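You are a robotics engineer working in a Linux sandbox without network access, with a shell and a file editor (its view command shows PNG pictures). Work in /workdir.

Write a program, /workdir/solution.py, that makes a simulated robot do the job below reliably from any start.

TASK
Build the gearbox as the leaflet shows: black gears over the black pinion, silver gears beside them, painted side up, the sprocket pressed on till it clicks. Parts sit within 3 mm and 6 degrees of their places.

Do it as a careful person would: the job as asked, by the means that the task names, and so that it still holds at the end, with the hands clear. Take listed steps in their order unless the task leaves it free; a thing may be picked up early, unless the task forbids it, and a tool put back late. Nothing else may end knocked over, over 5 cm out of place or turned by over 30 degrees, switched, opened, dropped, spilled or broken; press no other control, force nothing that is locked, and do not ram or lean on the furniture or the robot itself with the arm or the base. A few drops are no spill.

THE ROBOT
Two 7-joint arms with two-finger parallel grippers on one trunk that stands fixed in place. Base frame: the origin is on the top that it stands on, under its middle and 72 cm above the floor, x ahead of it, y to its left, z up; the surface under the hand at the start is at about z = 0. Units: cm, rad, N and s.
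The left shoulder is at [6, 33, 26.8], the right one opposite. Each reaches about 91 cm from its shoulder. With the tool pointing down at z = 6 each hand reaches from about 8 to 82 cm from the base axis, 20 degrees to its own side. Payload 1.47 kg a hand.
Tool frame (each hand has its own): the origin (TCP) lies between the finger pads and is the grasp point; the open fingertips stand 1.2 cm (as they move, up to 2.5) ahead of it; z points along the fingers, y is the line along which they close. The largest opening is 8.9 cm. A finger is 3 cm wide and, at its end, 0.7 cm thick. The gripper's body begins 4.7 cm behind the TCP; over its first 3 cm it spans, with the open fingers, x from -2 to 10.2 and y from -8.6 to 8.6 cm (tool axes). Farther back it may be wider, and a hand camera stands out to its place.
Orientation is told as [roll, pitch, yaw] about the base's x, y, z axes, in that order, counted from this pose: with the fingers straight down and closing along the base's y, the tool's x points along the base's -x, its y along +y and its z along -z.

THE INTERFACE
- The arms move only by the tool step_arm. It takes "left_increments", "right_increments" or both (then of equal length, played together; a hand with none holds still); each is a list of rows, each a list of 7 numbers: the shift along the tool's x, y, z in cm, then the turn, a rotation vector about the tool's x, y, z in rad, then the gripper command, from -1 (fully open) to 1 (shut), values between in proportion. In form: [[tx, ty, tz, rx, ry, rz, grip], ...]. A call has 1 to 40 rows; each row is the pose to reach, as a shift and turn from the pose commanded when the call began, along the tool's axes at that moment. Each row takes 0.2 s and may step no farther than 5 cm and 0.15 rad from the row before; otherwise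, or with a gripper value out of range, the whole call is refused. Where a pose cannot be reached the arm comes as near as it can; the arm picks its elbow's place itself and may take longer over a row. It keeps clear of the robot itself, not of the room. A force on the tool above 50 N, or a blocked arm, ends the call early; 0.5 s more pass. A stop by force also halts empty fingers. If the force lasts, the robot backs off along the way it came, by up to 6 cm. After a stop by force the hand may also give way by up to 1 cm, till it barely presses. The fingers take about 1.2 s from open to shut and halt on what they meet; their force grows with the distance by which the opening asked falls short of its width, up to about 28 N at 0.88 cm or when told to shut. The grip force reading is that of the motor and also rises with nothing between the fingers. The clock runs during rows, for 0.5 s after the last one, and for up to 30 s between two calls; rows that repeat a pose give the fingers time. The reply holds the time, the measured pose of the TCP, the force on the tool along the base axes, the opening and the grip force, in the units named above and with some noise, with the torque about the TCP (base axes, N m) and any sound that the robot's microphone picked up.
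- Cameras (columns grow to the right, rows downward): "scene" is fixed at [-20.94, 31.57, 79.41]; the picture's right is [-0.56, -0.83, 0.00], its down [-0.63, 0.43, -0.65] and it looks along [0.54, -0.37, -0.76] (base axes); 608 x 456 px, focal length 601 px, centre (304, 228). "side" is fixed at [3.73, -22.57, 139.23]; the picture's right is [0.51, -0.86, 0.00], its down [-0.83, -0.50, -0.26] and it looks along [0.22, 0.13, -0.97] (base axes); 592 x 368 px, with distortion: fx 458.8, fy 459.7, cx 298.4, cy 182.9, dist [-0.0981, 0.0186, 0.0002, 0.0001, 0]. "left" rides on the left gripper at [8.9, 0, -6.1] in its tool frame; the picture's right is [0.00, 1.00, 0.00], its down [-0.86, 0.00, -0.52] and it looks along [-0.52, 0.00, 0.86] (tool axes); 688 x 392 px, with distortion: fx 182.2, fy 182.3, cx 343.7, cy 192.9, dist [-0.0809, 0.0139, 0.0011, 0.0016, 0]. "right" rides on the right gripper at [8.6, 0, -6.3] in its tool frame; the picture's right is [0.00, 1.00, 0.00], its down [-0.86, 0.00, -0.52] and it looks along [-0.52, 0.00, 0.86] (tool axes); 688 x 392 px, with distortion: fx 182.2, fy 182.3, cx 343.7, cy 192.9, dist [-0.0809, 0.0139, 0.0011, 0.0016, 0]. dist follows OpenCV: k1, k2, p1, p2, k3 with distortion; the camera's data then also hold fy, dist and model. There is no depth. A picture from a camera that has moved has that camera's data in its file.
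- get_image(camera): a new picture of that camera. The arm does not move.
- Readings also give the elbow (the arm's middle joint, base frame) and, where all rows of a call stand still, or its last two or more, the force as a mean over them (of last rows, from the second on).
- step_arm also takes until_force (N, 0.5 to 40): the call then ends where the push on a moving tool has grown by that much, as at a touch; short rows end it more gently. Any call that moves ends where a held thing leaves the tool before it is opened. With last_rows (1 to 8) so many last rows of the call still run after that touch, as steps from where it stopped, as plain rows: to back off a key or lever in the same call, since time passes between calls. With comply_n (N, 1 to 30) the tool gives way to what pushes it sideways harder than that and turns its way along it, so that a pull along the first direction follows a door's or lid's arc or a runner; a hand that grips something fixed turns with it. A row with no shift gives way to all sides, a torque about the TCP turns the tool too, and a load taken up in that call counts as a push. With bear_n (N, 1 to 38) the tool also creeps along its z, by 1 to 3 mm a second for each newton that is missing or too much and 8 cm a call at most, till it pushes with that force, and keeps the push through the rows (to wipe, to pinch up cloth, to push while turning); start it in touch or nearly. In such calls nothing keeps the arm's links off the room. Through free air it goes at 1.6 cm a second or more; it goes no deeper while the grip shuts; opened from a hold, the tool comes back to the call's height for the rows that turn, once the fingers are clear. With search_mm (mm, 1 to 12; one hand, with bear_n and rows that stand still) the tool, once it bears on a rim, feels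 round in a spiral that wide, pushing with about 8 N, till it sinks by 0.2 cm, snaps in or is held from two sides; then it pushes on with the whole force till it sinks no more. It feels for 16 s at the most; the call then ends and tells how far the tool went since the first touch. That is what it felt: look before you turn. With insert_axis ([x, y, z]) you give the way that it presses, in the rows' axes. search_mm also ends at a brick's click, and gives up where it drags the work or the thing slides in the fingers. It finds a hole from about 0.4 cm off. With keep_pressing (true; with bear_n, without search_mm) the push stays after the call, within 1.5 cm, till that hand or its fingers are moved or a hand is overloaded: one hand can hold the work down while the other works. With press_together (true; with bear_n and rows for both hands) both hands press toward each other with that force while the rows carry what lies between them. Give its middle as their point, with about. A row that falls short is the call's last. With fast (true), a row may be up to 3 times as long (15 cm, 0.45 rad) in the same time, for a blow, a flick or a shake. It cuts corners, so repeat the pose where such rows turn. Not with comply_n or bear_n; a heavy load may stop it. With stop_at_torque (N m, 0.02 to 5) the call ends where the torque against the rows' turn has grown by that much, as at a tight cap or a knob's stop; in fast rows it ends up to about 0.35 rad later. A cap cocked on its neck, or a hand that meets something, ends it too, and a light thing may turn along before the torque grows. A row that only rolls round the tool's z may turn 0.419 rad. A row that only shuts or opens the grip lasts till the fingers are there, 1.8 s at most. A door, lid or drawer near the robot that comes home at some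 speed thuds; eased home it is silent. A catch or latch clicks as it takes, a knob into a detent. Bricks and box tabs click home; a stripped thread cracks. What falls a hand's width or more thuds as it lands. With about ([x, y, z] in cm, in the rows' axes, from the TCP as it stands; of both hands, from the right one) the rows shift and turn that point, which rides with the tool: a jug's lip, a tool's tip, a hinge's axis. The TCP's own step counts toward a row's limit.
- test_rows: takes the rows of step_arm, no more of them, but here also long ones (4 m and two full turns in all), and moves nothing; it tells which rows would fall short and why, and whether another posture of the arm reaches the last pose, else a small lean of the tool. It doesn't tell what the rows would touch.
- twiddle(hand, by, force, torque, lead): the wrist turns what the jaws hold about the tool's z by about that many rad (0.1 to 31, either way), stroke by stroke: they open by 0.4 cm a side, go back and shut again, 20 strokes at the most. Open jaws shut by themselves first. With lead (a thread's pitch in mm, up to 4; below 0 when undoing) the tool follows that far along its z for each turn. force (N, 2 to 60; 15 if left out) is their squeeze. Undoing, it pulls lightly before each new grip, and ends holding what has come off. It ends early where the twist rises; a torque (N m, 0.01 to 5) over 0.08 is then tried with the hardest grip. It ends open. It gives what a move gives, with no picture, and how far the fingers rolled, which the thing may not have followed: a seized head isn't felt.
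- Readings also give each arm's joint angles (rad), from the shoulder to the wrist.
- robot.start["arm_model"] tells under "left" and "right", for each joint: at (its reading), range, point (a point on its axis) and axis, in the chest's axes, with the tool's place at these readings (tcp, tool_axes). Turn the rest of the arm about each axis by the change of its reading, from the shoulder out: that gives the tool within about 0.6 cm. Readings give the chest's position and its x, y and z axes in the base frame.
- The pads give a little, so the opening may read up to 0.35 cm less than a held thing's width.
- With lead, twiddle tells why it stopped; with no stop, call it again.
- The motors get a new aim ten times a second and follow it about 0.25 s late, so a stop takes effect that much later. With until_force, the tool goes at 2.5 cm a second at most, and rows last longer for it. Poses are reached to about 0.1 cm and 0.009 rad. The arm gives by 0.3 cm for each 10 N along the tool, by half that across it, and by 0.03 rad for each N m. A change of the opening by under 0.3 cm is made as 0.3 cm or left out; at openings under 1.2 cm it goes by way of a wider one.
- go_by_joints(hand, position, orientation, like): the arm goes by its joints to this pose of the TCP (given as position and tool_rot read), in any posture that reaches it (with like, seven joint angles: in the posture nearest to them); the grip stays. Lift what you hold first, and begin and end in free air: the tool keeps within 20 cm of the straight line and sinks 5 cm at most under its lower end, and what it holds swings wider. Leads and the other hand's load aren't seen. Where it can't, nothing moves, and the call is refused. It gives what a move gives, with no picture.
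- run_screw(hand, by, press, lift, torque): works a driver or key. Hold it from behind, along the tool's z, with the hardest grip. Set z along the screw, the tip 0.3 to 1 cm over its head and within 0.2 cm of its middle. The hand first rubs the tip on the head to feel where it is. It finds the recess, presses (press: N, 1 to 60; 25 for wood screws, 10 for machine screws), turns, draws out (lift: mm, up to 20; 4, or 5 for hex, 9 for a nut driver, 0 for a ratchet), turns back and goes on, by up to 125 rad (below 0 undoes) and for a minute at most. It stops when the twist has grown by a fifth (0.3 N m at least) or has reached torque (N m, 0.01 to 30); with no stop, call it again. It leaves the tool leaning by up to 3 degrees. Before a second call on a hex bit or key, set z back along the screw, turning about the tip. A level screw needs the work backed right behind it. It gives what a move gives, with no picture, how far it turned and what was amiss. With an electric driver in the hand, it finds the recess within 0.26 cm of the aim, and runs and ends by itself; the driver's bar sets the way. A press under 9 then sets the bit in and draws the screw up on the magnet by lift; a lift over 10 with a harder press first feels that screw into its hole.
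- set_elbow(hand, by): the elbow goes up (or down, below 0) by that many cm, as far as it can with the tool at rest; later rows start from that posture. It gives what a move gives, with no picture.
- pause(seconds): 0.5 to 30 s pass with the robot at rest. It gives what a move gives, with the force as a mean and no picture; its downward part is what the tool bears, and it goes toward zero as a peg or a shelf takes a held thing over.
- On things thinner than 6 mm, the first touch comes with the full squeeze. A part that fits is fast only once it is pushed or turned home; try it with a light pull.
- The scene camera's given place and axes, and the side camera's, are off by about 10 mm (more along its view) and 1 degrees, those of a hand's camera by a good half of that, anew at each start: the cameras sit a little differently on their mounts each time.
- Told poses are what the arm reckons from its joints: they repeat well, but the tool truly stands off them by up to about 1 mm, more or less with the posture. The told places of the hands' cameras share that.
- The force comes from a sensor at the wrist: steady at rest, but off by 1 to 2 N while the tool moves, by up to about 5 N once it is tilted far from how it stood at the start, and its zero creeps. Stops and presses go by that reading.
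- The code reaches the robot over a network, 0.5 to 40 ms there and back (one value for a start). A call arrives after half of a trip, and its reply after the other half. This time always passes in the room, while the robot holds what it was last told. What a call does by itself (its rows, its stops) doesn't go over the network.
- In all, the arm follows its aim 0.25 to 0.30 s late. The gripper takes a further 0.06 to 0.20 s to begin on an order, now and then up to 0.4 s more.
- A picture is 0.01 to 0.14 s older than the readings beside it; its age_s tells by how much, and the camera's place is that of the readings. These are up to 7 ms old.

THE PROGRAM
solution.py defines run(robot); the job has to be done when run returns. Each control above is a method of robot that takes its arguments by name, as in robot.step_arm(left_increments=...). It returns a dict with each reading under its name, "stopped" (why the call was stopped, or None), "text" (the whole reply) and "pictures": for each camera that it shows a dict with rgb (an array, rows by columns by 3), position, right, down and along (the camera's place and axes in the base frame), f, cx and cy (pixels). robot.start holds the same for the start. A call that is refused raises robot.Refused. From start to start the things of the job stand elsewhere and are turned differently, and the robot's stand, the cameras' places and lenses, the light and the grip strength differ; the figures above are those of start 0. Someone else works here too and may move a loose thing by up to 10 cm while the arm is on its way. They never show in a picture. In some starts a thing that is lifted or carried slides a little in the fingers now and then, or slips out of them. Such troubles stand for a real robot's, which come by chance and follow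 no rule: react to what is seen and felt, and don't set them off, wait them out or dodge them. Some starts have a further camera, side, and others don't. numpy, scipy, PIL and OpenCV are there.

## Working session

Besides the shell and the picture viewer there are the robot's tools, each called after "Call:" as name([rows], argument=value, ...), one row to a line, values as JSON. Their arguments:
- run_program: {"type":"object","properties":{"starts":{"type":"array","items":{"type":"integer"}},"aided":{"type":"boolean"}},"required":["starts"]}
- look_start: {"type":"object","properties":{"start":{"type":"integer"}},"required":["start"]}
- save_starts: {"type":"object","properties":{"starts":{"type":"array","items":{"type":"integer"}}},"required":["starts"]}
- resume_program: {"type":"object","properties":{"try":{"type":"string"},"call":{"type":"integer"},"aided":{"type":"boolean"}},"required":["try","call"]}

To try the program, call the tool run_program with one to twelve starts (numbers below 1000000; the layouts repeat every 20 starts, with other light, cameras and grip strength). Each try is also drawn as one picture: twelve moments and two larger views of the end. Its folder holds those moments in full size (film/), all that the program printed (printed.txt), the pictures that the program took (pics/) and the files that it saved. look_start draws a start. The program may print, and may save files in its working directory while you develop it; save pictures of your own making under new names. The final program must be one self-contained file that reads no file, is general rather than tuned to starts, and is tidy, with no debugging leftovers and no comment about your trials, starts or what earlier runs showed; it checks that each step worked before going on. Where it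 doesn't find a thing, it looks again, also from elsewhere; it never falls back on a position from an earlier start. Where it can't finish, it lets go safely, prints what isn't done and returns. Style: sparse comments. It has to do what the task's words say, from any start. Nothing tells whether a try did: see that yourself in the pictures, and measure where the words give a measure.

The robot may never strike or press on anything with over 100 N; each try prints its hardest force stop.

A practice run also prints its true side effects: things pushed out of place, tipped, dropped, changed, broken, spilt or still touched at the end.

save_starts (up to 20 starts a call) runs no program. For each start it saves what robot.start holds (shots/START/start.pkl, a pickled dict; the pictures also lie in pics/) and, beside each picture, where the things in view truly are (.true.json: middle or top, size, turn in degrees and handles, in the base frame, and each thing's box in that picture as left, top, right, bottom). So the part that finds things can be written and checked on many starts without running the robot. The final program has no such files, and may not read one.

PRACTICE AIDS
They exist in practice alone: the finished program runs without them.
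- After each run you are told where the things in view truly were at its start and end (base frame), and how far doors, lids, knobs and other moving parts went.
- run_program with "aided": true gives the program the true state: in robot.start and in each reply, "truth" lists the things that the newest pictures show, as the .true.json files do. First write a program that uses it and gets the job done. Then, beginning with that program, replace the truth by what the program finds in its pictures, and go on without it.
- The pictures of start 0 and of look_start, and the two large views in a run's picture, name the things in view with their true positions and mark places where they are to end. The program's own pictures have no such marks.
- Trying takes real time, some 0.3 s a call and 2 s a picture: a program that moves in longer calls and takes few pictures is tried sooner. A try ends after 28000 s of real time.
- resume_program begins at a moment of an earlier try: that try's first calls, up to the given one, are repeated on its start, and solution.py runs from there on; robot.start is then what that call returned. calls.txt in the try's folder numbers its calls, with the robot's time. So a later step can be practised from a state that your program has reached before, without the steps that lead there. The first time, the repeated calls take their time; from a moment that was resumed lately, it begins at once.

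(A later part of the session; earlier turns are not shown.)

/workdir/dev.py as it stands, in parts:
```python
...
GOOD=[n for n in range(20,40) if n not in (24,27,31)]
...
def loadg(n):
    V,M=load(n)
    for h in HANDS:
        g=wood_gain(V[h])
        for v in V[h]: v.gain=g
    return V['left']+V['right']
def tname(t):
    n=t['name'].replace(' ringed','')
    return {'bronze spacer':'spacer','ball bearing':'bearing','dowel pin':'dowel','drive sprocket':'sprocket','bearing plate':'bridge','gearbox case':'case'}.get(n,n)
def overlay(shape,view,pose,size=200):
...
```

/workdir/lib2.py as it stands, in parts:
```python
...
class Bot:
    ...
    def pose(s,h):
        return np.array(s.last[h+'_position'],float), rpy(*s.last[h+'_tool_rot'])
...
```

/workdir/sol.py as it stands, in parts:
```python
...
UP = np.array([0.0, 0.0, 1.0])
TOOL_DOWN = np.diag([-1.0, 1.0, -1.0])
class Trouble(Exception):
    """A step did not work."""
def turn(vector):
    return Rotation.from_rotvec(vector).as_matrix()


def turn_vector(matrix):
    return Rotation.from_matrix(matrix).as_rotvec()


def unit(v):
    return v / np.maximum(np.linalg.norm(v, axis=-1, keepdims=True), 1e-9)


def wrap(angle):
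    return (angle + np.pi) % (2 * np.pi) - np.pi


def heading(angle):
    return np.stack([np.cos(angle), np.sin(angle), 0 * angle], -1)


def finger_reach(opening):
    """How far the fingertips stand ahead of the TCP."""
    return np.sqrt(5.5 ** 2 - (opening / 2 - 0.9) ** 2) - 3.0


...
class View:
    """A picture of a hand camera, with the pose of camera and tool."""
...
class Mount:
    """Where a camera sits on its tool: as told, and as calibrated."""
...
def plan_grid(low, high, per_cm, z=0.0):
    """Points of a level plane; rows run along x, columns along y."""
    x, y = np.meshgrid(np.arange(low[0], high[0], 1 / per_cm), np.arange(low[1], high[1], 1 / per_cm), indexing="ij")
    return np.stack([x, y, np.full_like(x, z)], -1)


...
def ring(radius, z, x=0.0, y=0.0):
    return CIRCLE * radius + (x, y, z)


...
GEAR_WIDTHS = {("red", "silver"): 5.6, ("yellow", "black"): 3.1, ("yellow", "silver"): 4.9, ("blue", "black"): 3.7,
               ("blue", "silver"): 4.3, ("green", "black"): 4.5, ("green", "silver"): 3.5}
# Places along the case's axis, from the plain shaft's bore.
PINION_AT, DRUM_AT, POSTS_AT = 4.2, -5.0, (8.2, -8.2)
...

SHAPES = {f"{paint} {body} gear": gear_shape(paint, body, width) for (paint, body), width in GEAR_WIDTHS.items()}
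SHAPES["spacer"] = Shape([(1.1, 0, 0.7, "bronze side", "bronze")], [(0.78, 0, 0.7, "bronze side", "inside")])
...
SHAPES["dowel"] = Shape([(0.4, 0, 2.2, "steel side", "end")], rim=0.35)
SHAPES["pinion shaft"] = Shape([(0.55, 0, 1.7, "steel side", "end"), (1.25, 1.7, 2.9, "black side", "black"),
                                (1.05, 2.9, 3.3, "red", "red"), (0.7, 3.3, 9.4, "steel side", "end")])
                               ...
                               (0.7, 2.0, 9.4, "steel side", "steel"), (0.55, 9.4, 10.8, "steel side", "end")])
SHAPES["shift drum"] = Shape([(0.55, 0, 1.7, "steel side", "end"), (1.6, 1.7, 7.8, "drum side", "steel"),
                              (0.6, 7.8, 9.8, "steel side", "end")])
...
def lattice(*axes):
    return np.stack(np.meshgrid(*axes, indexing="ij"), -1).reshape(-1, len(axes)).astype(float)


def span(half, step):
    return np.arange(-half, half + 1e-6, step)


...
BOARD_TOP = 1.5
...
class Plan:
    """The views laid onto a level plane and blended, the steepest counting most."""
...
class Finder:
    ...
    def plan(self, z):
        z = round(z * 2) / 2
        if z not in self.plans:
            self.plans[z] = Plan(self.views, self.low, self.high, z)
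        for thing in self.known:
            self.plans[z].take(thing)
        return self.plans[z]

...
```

```bash
cd /workdir && cat > src/f_arm.py <<'EOF'


# ---------------------------------------------------------------- the arms

TRAVEL_Z = 18.0


class Slipped(Trouble):
    """What the hand held has left it."""


def tool_axes(yaw, lean=(0.0, 0.0, 0.0)):
    return turn(yaw * UP) @ TOOL_DOWN @ turn(lean)


def yaw_and_lean(axes):
    pivot = np.cross(-UP, axes[:, 2])
    level = turn(-unit(pivot) * np.arctan2(np.linalg.norm(pivot), -axes[2, 2])) @ axes
    return np.arctan2(-level[1, 0], -level[0, 0]), turn_vector(level.T @ axes)


class Arm:
    """One arm with its gripper and camera."""

    def __init__(self, robot, hand):
        self.robot, self.hand = robot, hand
        self.side = 1 if hand == "left" else -1
        self.base = np.array([6.0, 33.0 * self.side, 0.0])
        self.read(robot.start)
        self.resync()
        self.mount = Mount(robot.start["pictures"][hand], self.place, self.axes)
        self.gain, self.grip, self.least_opening = None, -1.0, None

    def read(self, reply):
        self.place = np.array(reply[f"{self.hand}_position"], float)
        self.axes = Rotation.from_euler("xyz", reply[f"{self.hand}_tool_rot"]).as_matrix() @ TOOL_DOWN
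        self.force = np.array(reply[f"{self.hand}_contact_force"], float)
        self.opening = reply[f"{self.hand}_opening"]
        self.last_joint = reply[f"{self.hand}_joint angles"][6]
        self.text = reply["text"]

    def resync(self):
        self.aim, self.doubt = (self.place, self.axes), 1.0

    def look(self):
        view = View(self.robot.get_image(camera=self.hand)["pictures"][self.hand], self.mount, self.opening)
        view.gain = self.gain
        return view

    def polar(self, place, axes):
        """Distance and bearing from the arm's base, height, twist of the wrist (0 to 2 pi) and lean."""
        x, y, z = place - self.base
        yaw, lean = yaw_and_lean(axes)
        bearing = np.arctan2(y, x)
        return np.r_[np.hypot(x, y), bearing, z, self.side * (yaw - bearing) % (2 * np.pi), lean]

    def route(self, place, axes, step):
        """Poses from the aim to a goal, round the arm's base and by the way that the wrist can turn."""
        start, goal = self.polar(*self.aim), self.polar(place, axes)
        start[3] = np.pi + self.last_joint + wrap(start[3] - np.pi - self.last_joint)
        change = goal - start
        length = np.linalg.norm(change[:3] * [1, max(start[0], goal[0]), 1])
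        angle = abs(change[1] + self.side * change[3]) + np.linalg.norm(change[4:])
        count = int(max(length / step, angle / 0.14)) + 1
        return [(self.base + q[0] * heading(q[1]) + q[2] * UP, tool_axes(q[1] + self.side * q[3], q[4:]))
                for q in start + change * np.arange(1, count + 1)[:, None] / count]

    def rows(self, poses):
        origin, frame = self.aim
        return {f"{self.hand}_increments": [[*map(float, (place - origin) @ frame),
                                             *map(float, turn_vector(frame.T @ axes)), self.grip]
                                            for place, axes in poses]}

    def go(self, place, axes=None, step=4.0, hold=1, touch=None, loaded=False):
        """Moves the tool; with touch (N), tells whether a touch ended the move."""
        poses = self.route(np.array(place, float), self.aim[1] if axes is None else axes, step)
        for first in range(0, len(poses), 34):
            part = poses[first:first + 34]
            last = first + 34 >= len(poses)
            reply = self.robot.step_arm(**self.rows(part + part[-1:] * hold * last),
                                        **({"until_force": touch} if touch else {}))
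            self.read(reply)
            distance, self.aim = np.linalg.norm(part[-1][0] - self.aim[0]), part[-1]
            short = "out of reach" in self.text
            if reply["stopped"] or short:
                self.resync()
            elif last and not loaded and not touch:
                self.blend(distance)
            if self.least_opening and (self.opening < self.least_opening or "left the" in (reply["stopped"] or "")):
                raise Slipped("the part slipped out of the fingers")
            if short or reply["stopped"] and not touch:
                raise Trouble(f"the {self.hand} arm was stopped: {reply['stopped'] or 'out of reach'}")
            if reply["stopped"]:
                return True
        return False

    def blend(self, distance):
        """Draws the reckoned aim toward the measured pose, the more the farther the tool went."""
        self.doubt += 0.3 + (distance / 10) ** 2
        share = self.doubt / (self.doubt + 1)
        self.doubt *= 1 - share
        place, axes = self.aim
        self.aim = place + share * (self.place - place), turn(share * turn_vector(self.axes @ axes.T)) @ axes

    def to_height(self, z, **options):
        return self.go(np.r_[self.aim[0][:2], z], **options)

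    def travel(self, place, axes, height=TRAVEL_Z):
        """Rises clear of the work and moves to above a place."""
        if self.aim[0][2] < height - 0.3:
            self.to_height(height)
        self.go(np.r_[place[:2], height], axes)

    def can_reach(self, place, axes):
        """Asks the robot whether it can travel to above a pose and go down to it."""
        heights = np.linspace(TRAVEL_Z, place[2], 7)[1:]
        poses = self.route(np.r_[place[:2], TRAVEL_Z], axes, 4.0)[::-2][::-1]
        poses += [(np.r_[place[:2], z], axes) for z in heights]
        try:
            return "every row is in reach" in self.robot.test_rows(**self.rows(poses))["text"]
        except self.robot.Refused:
            return False

    def strain(self, places, axes):
        """For poses (n x 3, n x 3 x 3): 0 where the arm is at ease, more near its limits, infinite beyond."""
        along = axes[:, :, 2]
        wrist = places - 24.7 * along - self.base
        out = unit(wrist * [1, 1, 0])
        inward = -unit(out - along * (out * along).sum(1, keepdims=True))
        reach = np.linalg.norm(wrist + 7.6 * inward - 26.8 * UP, axis=1)
        yaw = np.arctan2(-axes[:, 1, 0], -axes[:, 0, 0])
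        twist = abs(wrap(yaw - np.arctan2(out[:, 1], out[:, 0])))
        tcp_twist = abs(wrap(yaw - np.arctan2(*(places - self.base)[:, 1::-1].T)))
        room = np.minimum(np.minimum(reach - 14.8, 63.0 - reach) / 4, (np.minimum(twist, tcp_twist) - 0.45) / 0.5)
        return np.where(room > 0, 2 * np.maximum(1 - room, 0) + 0.02 * reach, np.inf)

    def set_opening(self, opening):
        """Takes effect with the next move."""
        self.grip, self.least_opening = float(np.clip(1 - opening / 4.44, -1, 1)), None

    def work_fingers(self, opening):
        self.set_opening(opening)
        self.go(self.aim[0], hold=4, loaded=True)

    def park(self):
        place = np.array([36.0, 46.0 * self.side, 34.0])
        if np.linalg.norm(self.place - place) > 2:
            if self.aim[0][2] < 24:
                self.to_height(24)
            self.go(place, tool_axes(self.side * np.pi / 2))

    def press(self, forces, done=lambda: False):
        """Pushes straight down in steps of force; the arm's give is steered against, to keep the work from sliding."""
        spot, aim = self.place[:2], self.aim[0].copy()
        out, zero = unit(spot - self.base[:2]), self.force.copy()
        for wanted in forces:
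            felt = self.force - zero
            aim[:2] += 0.4 * (spot - self.place[:2]) + 0.02 * felt[:2] - 0.016 * out * (wanted - felt[2])
            aim[2] -= (wanted - felt[2]) / 21
            self.go(aim, step=0.15, hold=2, loaded=True)
            if done():
                break
        self.go(np.r_[spot, self.place[2] + 0.3], step=0.4, loaded=True)
EOF
cat > src/g_grasp.py <<'EOF'


# ---------------------------------------------------------------- room for the hand

# Width across the grip, the stretch of the part's axis that has this width, and where the fingertips belong.
GRIPS = {f"{paint} {body} gear": (width, 0.0, 1.05, 0.17) for (paint, body), width in GEAR_WIDTHS.items()}
GRIPS.update({"spacer": (2.2, 0.0, 0.7, 0.14), "bearing": (3.2, 0.0, 0.9, 0.35), "sprocket": (2.6, 0.63, 1.1, 0.76),
              "dowel": (0.8, 0.0, 2.2, 1.3), "pinion shaft": (1.4, 3.3, 9.4, 7.1), "plain shaft": (1.4, 2.0, 9.4, 7.4),
              "shift drum": (3.2, 1.7, 7.8, 5.8), "bridge": (4.3, 0.0, 0.9, -0.3)})
SPARE = 1.2


def box(middle, axes, half, top):
    corners = lattice([-half[0], half[0]], [-half[1], half[1]], [0]) @ axes.T + middle
    return np.c_[corners[:, :2], np.full(4, top)]


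class Board:
    """The wooden board that the work stands on."""

    def __init__(self, plan):
        green, blue = plan.colours[..., 1], plan.colours[..., 2]
        wood = ndimage.binary_opening((green - blue > 0.175 * green) & (green > 70), iterations=3)
        regions, _ = ndimage.label(wood)
        region = ndimage.binary_fill_holes(regions == np.bincount(regions[wood]).argmax())
        core = cv2.morphologyEx(np.uint8(region), cv2.MORPH_OPEN, np.ones((31, 31)))
        middle, size, angle = cv2.minAreaRect(np.float32(plan.grid[core > 0][:, :2]))
        self.middle, self.half, self.axes = np.r_[middle, 0], np.array(size) / 2 + 0.1, turn(np.radians(angle) * UP)

    def outside(self, points):
        """How far points lie beyond the board's edge (below 0 on it)."""
        return (abs((points - self.middle) @ self.axes)[..., :2] - self.half).max(-1)


def fixtures(things):
    """The rack, the dowel block and the sticks, placed by what they hold."""
    blocks, case = [], next(thing for thing in things if thing.name == "case")
    for names, half, top in ((("pinion shaft", "plain shaft", "shift drum"), 2.3, 3.5), (("dowel",), 1.6, 2.9)):
        held = [box(t.pose[0], case.pose[1], (half, half), top) for t in things if t.name in names and t.tilt < 0.1]
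        if held:
            blocks.append(np.concatenate(held))
    for place, axes in (thing.pose for thing in things if thing.name == "bridge"):
        blocks += [box(place + along * axes[:, 0], axes, (0.6, 3.0), place[2]) for along in (5.4, -5.7)]
    return blocks


def blocks_of(thing):
    place, axes = thing.pose
    solids = [np.r_[low, high] for low, high, _, _ in thing.shape.solids]
    if thing.name == "case":
        solids += [ring(1.0, 9.4, along) for along in POSTS_AT]
        solids += [box(np.array([along, 0, 0]), np.eye(3), (0.5, 2.8), 5.5) for along in POSTS_AT]
    return [place + points @ axes.T for points in solids]


def hand_points(opening):
    """Points on the underside of the hand, in the tool's axes: (fingertips, the rest)."""
    reach, half = finger_reach(opening), opening / 2
    tips = [(x, side * (half + y), reach) for side in (-1, 1) for x in span(1.35, 0.45) for y in (0, 0.35, 0.7)]
    rest = [(x * width, side * (half + y), z) for side in (-1, 1) for x in span(1, 0.5) for width, y, z in (
        (1.5, 0, reach - 1.2), (1.5, 1.1, reach - 1.2), (1.5, 1.6, reach - 2.2), (1.8, 2.1, reach - 3.2),
        (1.9, 2.7, reach - 4.2), (2.0, 3.5, -3.2), (2.0, 4.2, -4.7))]
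    body = [lattice(span(2, 1), span(5, 1), [-4.7]), lattice(np.arange(3.2, 10.3), span(3, 1), [-4.7]),
            lattice(span(4.2, 1.2), span(6.6, 1.2), [-7.7])]
    return np.array(tips), np.concatenate([np.array(rest)] + body)


class Room:
    """The heights of what stands on the table, grown sideways by a few margins."""
    LOW, SIZE, PER_CM = np.array([-15.0, -80.0]), (480, 800), 5
    MARGINS = (0.0, 0.4, 0.8, 1.6, 3.0)

    def __init__(self, board, blocks):
        self.board = board
        blocks = blocks + [box(board.middle, board.axes, board.half, BOARD_TOP), ring(7, 30, 6, 33), ring(7, 30, 6, -33)]
        heights = np.zeros(self.SIZE, np.float32)
        for points in sorted(blocks, key=lambda block: block[:, 2].max()):
            corners = np.int32(((points[:, :2] - self.LOW)[:, ::-1] * self.PER_CM * 16).round())
            cv2.fillConvexPoly(heights, cv2.convexHull(corners), float(points[:, 2].max()), cv2.LINE_8, 4)
        sizes = (2 * round(margin * self.PER_CM) + 1 for margin in self.MARGINS)
        self.heights = [cv2.dilate(heights, cv2.getStructuringElement(cv2.MORPH_ELLIPSE, (n, n))) for n in sizes]

    def gaps(self, points, margins=(0,)):
        """For each margin, the least height of the points (n x m x 3) over what lies under them."""
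        cells = np.clip(np.int32(((points[..., :2] - self.LOW) * self.PER_CM).round()), 0, np.array(self.SIZE) - 1)
        return [(points[..., 2] - self.heights[i][cells[..., 0], cells[..., 1]]).min(1) for i in margins]

    def fit_hand(self, places, axes, width):
        """Lifts poses till the fingertips clear what is under them; returns them and how tight the room is."""
        def carried(points):
            return places[:, None] + np.einsum("nij,mj->nmi", axes, points)

        tips, rest = (np.concatenate(pair) for pair in zip(hand_points(width + SPARE), hand_points(width)))
        places = places + np.maximum(0.1 - self.gaps(carried(tips))[0], 0)[:, None] * UP
        tips, rest = carried(tips), carried(rest)
        tight = [gap < -0.05 for gap in self.gaps(tips, (1, 2, 3))]
        close = [gap < 0.4 for gap in self.gaps(rest, (1, 2, 3, 4))]
        cost = np.dot([2.0, 1.0, 0.3], tight) + np.dot([4.0, 2.0, 0.7], close[1:])
        # What stands beyond the board is not mapped, so the hand keeps over the board where it can.
        points = np.concatenate([tips, rest], 1)
        beyond = self.board.outside(points) - 0.3 * points[..., 2]
        cost += np.where(points[..., 0] > self.board.middle[0] - 8, beyond, 0).max(1).clip(0) * 1.5
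        return places, np.where(close[0], np.inf, cost)

    def free_spots(self, count):
        """Places on the board that are far from everything else."""
        grid = plan_grid(self.LOW, self.LOW + (np.array(self.SIZE) - 0.5) / self.PER_CM, self.PER_CM, BOARD_TOP)
        low, tall = (ndimage.distance_transform_edt(free) / self.PER_CM for free in (
            abs(self.heights[0] - BOARD_TOP) < 0.1, self.heights[0] < 6))
        merit = (np.minimum(low, 7) + 0.1 * np.minimum(tall, 14))[::10, ::10].ravel()
        best = np.argsort(-merit)[:count]
        return grid[::10, ::10].reshape(-1, 3)[best], merit[best]


class Grasp:
    def __init__(self, arm, place, axes, square):
        self.arm, self.place, self.axes, self.square = arm, place, axes, square


def yaws_for(thing):
    """The tool's yaws at which the fingers close across the part."""
    if thing.name == "bridge":
        across = thing.pose[1][:, 0]
    elif abs(np.sin(thing.tilt)) > 0.1:
        across = thing.pose[1][:, 2]
    else:
        return np.arange(24) * np.pi / 12
    return np.arctan2(across[1], across[0]) + np.array([0, np.pi])


def plan_grasps(thing, room, arms):
    """Ways to take a part, the best first, with their costs; a square one lets it go straight to its seat."""
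    width, low, high, tips = GRIPS[thing.name]
    foot, axis = thing.pose[0], thing.pose[1][:, 2]
    options = lattice(yaws_for(thing), np.radians([0, 10, -10, 18, -18, 26, -26, 35, 44]), span(1.2, 0.4))
    _, lean, offset = options.T
    axes = np.array([tool_axes(yaw, (0, tilt, 0)) for yaw, tilt, _ in options])
    square = (lean == 0) & (thing.tilt < 0.06)
    anchor = np.where(square[:, None], foot + tips * axis, foot + (low + high) / 2 * axis + 0.7 * axes[:, :, 2])
    wanted = anchor + offset[:, None] * axes[:, :, 0] - finger_reach(width) * axes[:, :, 2]
    places, cost = room.fit_hand(wanted, axes, width)
    stretch = np.einsum("nij,nmi->nmj", axes, foot + np.linspace(low, high, 15)[:, None] * axis - places[:, None])
    bite = np.where(abs(stretch[..., 0]) < 1.05, finger_reach(width) - stretch[..., 2], -9).max(1)
    square &= places[:, 2] - wanted[:, 2] < 0.3
    cost += 12 * ~square + 5 * abs(lean) + 4 * abs(offset) + 14 * np.maximum(0.45 - bite, 0)
    cost[bite < -0.2] = np.inf
    found = []
    for arm in arms:
        total = cost + arm.strain(places, axes)
        found += [(total[i], Grasp(arm, places[i], axes[i], square[i])) for i in np.flatnonzero(np.isfinite(total))]
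    return sorted(found, key=lambda entry: entry[0])
EOF
cat > t.py <<'EOF'
from dev import *
from multiprocessing import Pool
cv2.setNumThreads(1)
def job(n):
    V=loadg(n)
    b=Board(Plan(V,np.array((8,-56)),np.array((58,50)),1.5))
    c=box(b.middle,b.axes,b.half,0)
    return n,c.min(0)[:2],c.max(0)[:2],np.degrees(turn_vector(b.axes)[2]).round(2)
with Pool(2) as p:
    for a in p.imap(job,GOOD): print(*a)
EOF
OMP_NUM_THREADS=1 python3 t.py
```

```text
20 [ 20.9 -42.9] [51.9 29.3] 90.0
21 [ 20.8  -38.61] [52.05 34.36] 89.76
22 [ 20.9 -37.7] [51.9 34.3] 0.0
23 [ 21.1 -38.3] [52.1 34.3] 90.0
25 [ 21.1 -43.3] [52.1 29.3] 90.0
26 [ 20.9 -48.1] [51.9 24.1] 90.0
28 [ 16.1 -33.1] [47.1 39.3] 0.0
29 [ 20.9 -48.1] [52.1 24.5] 90.0
30 [ 20.9 -47.9] [51.9 24.1] 90.0
32 [ 20.9 -48.1] [52.1 24.3] 90.0
33 [ 21.1 -38.5] [51.9 34.3] 90.0
34 [ 21.1 -38.3] [52.1 34.3] 90.0
35 [ 20.9 -47.9] [51.9 24.3] 90.0
36 [ 21.1 -38.3] [52.1 34.3] 90.0
37 [ 21.1 -38.3] [51.9 34.3] 90.0
38 [ 20.9 -27.9] [51.9 44.1] 90.0
39 [ 21.1 -43.3] [52.3 29.3] 0.0
```

```bash
cd /workdir && for r in 006 007 008 009 010 011 012; do echo "== $r"; grep -v '^$' runs/${r}_start0/printed.txt | cut -c1-150 | if [ $r = 006 ]; then grep -i -A2 dowel | head -24; else head -16; fi; done; sed -n '/A=(X/,$p' runs/011_start0/solution.py | head -30
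```

```text
== 006
== dowel
right -> [ 24.   -22.8    5.67] err [ 0.03  0.   -0.03] [-0.002  0.002 -0.003] None 296.7 [0.4, -0.1, 0.2] 0.8 [1.131, -0.831, -0.916, 3.093, -0.881, 
grip 28.0
--
== dowel
right -> [ 24.   -27.     5.67] err [-0.08  0.03 -0.03] [ 0.002 -0.004  0.002] None 318.8 [0.2, -0.8, 0.3] 0.8 [0.927, -1.03, -0.984, 3.147, -0.99, 1.
grip 27.8
== 007
right -> [28.5  1.2 15. ] err [0.02 0.07 0.03] [0.    0.    0.002] None 305.7 [0.2, -0.2, 0.2] 0.8 [1.141, -0.093, -0.15, 2.382, -0.019, 0.85, -0.567]
   14.8 [28.52, 1.28, 14.82] [0.2, -0.3, 0.1] 0.8 [] None
   14.7 [28.53, 1.25, 14.71] [0.3, -0.3, 0.0] 0.8 [] None
   14.6 [28.53, 1.26, 14.6] [0.4, -0.4, 0.2] 0.8 [] None
   14.5 [28.49, 1.26, 14.51] [0.3, -0.3, 0.2] 0.8 [] None
   14.4 [28.52, 1.25, 14.44] [0.3, -0.8, 1.6] 0.8 [] None
   14.3 [28.52, 1.25, 14.44] [-0.3, -1.3, 3.0] 0.8 [] None
   14.2 [28.52, 1.24, 14.43] [-0.8, -2.2, 4.9] 0.8 [] None
   14.1 [28.52, 1.24, 14.42] [-1.3, -3.3, 6.9] 0.8 [] None
   14.0 [28.52, 1.23, 14.41] [-2.0, -4.4, 9.1] 0.8 [] None
   13.9 [28.52, 1.22, 14.4] [-2.7, -5.3, 11.2] 0.8 [] None
   13.8 [28.52, 1.22, 14.39] [-3.2, -6.2, 13.4] 0.8 [] None
   13.7 [28.53, 1.27, 14.37] [-3.5, -6.3, 14.9] 0.8 [] None
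   13.6 [28.55, 1.31, 14.09] [-1.7, -3.5, 8.8] 0.8 [] None
   13.5 [28.54, 1.31, 14.09] [-1.7, -3.4, 10.3] 0.8 [] None
   13.4 [28.54, 1.35, 14.06] [-2.1, -4.2, 12.1] 0.8 [] None
== 008
-0.11,-0.16:10.79  -0.27,-0.24:10.85  -0.20,-0.02:10.79  -0.18,-0.04:10.78  -0.11,+0.01:10.74  -0.33,+0.20:10.84
-0.13,-0.26:10.86  -0.04,-0.14:10.66  -0.03,-0.08:10.67  -0.11,-0.06:10.71  -0.15,+0.02:10.79  -0.10,+0.08:10.77
-0.01,-0.10:10.66  +0.01,-0.21:10.74  -0.04,-0.07:10.64  -0.01,-0.09:10.66  +0.07,+0.01:10.71  -0.06,+0.23:10.83
+0.09,-0.34:10.87  +0.09,-0.10:10.70  +0.12,-0.15:10.74  +0.07,-0.02:10.69  +0.11,+0.07:10.80  +0.09,+0.06:10.75
+0.23,-0.14:10.83  +0.21,-0.18:10.85  +0.17,-0.07:10.73  +0.27,-0.13:10.85  +0.16,+0.13:10.81  +0.19,+0.08:10.82
    [([28.7, 1.4, 12.4], 1, [11.3, 13.5]), ([24.0, -27.0, 3.0], 0, [1.9, 4.1])]
== 009
      [28.63  1.14 14.53] [28.61, 1.22, 14.58] [0.2, -0.2, 0.2]
      [28.63  1.13 14.41] [28.61, 1.2, 14.51] [0.2, 0.0, 0.2]
      [28.64  1.13 14.29] [28.59, 1.21, 14.48] [-0.7, -0.5, 2.3]
      [28.62  1.12 14.17] [28.59, 1.2, 14.47] [-2.7, -0.7, 5.2]
      [28.57  1.11 14.05] [28.58, 1.21, 14.46] [-2.0, -2.5, 7.3]
      [28.53  1.06 13.93] [28.56, 1.21, 14.39] [-1.9, -2.7, 10.6]
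      [28.49  1.   13.93] [28.56, 1.21, 14.39] [-2.0, -2.9, 10.6]
      [28.45  0.95 13.93] [28.55, 1.2, 14.39] [-0.1, 0.4, 7.5]
      [28.45  0.95 13.81] [28.55, 1.19, 14.38] [-0.5, -0.6, 9.5]
      [28.44  0.94 13.81] [28.55, 1.19, 14.38] [-0.2, -0.5, 9.6]
      [28.43  0.93 13.81] [28.54, 1.19, 14.38] [-0.5, -0.6, 9.5]
      [28.42  0.92 13.81] [28.54, 1.19, 14.37] [-0.5, -0.5, 9.3]
      [28.41  0.91 13.81] [28.54, 1.19, 14.37] [-0.4, -0.2, 9.6]
      [28.41  0.91 13.81] [28.54, 1.18, 14.37] [-0.5, -0.6, 9.5]
      [28.4   0.89 13.81] [28.54, 1.18, 14.37] [-0.4, -0.6, 9.3]
      [28.39  0.88 13.81] [28.51, 1.1, 14.17] [0.1, 0.6, 6.8]
== 010
0,0,0.07 -0.01,+0.07:10.66 [-0.9, -1.1, 2.5] [0.0, 0.0, -1.571] 8.2  []
0,0,0.07 +0.03,+0.07:10.64 [-2.6, -4.0, 9.0] [0.0, 0.0, -1.571] 16.4  []
    [([28.5, 1.2, 12.9], 0, [11.8, 14.0]), ([24.0, -27.0, 3.0], 0, [1.9, 4.1])]
0.06,0,0.07 +0.04,+0.05:10.65 [-0.9, -1.2, 2.8] [0.0, 0.0, -1.571] 8.2  []
0.06,0,0.07 +0.05,+0.05:10.54 [-2.1, -3.0, 6.7] [0.0, 0.0, -1.571] 16.4  []
    [([28.5, 1.2, 13.0], 1, [11.8, 14.1]), ([24.0, -27.0, 3.0], 0, [1.9, 4.1])]
0,-0.06,0.1 -0.02,+0.01:10.64 [0.4, -0.3, 3.0] [0.002, 0.0, -1.571] 8.2  []
0,-0.06,0.1 +0.03,+0.04:10.45 [1.5, 0.8, 4.5] [0.004, 0.004, -1.569] 16.4  []
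    [([28.5, 1.2, 13.0], 2, [11.8, 14.1]), ([24.0, -27.0, 3.0], 0, [1.9, 4.1])]
-0.08,0.08,0.14 -0.03,+0.05:10.63 [0.7, -3.9, 3.6] [0.0, -0.004, -1.571] 8.2  []
-0.08,0.08,0.14 +0.00,+0.08:10.62 [0.2, -4.9, 9.1] [0.002, -0.002, -1.571] 16.4  []
    [([28.5, 1.2, 12.9], 0, [11.8, 14.0]), ([24.0, -27.0, 3.0], 0, [1.9, 4.1])]
0.12,0,0.14 +0.07,+0.06:10.64 [-1.7, 0.5, 2.8] [-0.002, 0.002, -1.569] 8.1  []
0.12,0,0.14 +0.06,+0.07:10.52 [-2.8, -1.3, 7.3] [-0.002, 0.002, -1.569] 16.3  []
    [([28.5, 1.2, 13.0], 2, [11.9, 14.1]), ([24.0, -27.0, 3.0], 0, [1.9, 4.1])]
0,0.12,0.14 +0.02,+0.13:10.67 [-0.8, -3.4, 3.8] [0.0, -0.004, -1.571] 8.2  []
== 011
set +0.04,+0.08:10.66 [-0.4, -1.6, 2.5] [0.0, 0.0, -1.569] 8.2  []
    [([28.5, 1.2, 11.8], 1, [10.7, 12.9]), ([24.0, -27.0, 3.0], 0, [1.9, 4.1])]
touch +0.04,+0.10:11.54 [0.3, -0.3, 0.8] [0.0, 0.0, -1.569] 0.0 stopped in row 6 (right hand): the force on the tool changed []
bear 5 +0.14,+0.20:11.44 [0.2, -0.2, 5.4] [0.003, 0.004, -1.569] 3.6  []
    [([28.5, 1.2, 11.7], 2, [10.6, 12.8]), ([24.0, -27.0, 3.0], 0, [1.9, 4.1])]
touch -0.04,-0.04:11.41 [0.2, -0.3, 0.5] [0.0, 0.0, -1.569] 0.0 stopped in row 5 (right hand): the force on the tool changed []
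bear 10 +0.07,+0.13:11.29 [0.7, -0.3, 9.6] [0.005, 0.007, -1.571] 3.6  []
    [([28.5, 1.2, 11.5], 3, [10.4, 12.7]), ([24.0, -27.0, 3.0], 0, [1.9, 4.1])]
touch -0.09,-0.17:11.24 [0.5, -0.1, 1.0] [-0.005, -0.01, -1.572] 0.0 stopped in row 3 (right hand): the force on the tool changed []
bear 15 -0.02,-0.10:11.18 [0.1, -1.4, 14.9] [0.001, 0.002, -1.572] 3.6  []
    [([28.5, 1.2, 11.4], 3, [10.3, 12.5]), ([24.0, -27.0, 3.0], 0, [1.9, 4.1])]
touch -0.10,-0.25:11.17 [0.6, -0.3, 1.0] [-0.005, -0.011, -1.573] 0.0 stopped in row 3 (right hand): the force on the tool changed []
bear 20 -0.10,-0.29:10.85 [-0.7, -2.5, 22.3] [0.004, 0.005, -1.574] 3.6  []
    [([28.5, 1.2, 11.1], 4, [10.0, 12.3]), ([24.0, -27.0, 3.0], 0, [1.9, 4.1])]
touch -0.23,-0.30:10.88 [0.4, -0.4, 1.0] [-0.012, -0.019, -1.573] 0.0 stopped in row 2 (right hand): the force on the tool changed []
bear 25 -0.33,-0.36:10.71 [-0.7, -2.6, 26.1] [0.007, 0.011, -1.574] 3.6  []
== 012
hover [28.5, 1.25, 15.05] [0.3, -0.4, 0.0] [0.002, 0.0, -1.569] 0.8 306.6  []
set [28.5, 1.26, 14.45] [0.1, -0.4, 0.4] [0.0, 0.0, -1.569] 0.8 308.9 stopped in row 8 (right hand): the force []
    [([28.5, 1.2, 11.8], 2, [10.7, 12.9]), ([24.0, -27.0, 3.0], 0, [1.9, 4.1])]
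touch dowel [28.57, 1.19, 15.24] [0.2, -0.3, 0.9] [0.002, 0.0, -1.569] 0.0 317.8 stopped in row 9 (right hand): the force []
bear 30 [28.48, 1.34, 14.78] [0.5, -1.0, 29.5] [0.005, 0.019, -1.572] 0.0 321.3  []
   tip z 12.358136013499784
    [([28.5, 1.2, 11.1], 5, [10.0, 12.3]), ([24.0, -27.0, 3.0], 0, [1.9, 4.1])]
grip [23.98, -27.0, 5.64] [0.3, -0.2, 0.3] [0.004, -0.002, -0.005] 0.8 335.3  []
hover [28.49, -15.23, 14.96] [0.1, -0.1, 0.1] [0.0, 0.005, -1.571] 0.8 344.2  []
set [28.51, -15.19, 14.42] [0.2, -0.3, 0.6] [0.0, 0.003, -1.571] 0.8 346.2 stopped in row 7 (right hand): the force []
    [([28.5, -15.2, 11.8], 1, [10.7, 12.9])]
touch dowel [28.5, -15.19, 15.3] [0.1, -0.3, 0.6] [0.0, 0.002, -1.572] 0.0 354.9 stopped in row 7 (right hand): the force []
bear 30 [28.54, -15.18, 14.47] [-2.3, -1.4, 31.9] [-0.002, 0.007, -1.571] 0.0 358.5  []
   tip z 12.048136013499786
    [([28.5, -15.2, 11.0], 1, [9.9, 12.1])]
grip [43.98, -12.5, 10.14] [0.4, -0.3, 0.5] [0.0, 0.0, -1.571] 3.2 370.4  []
```

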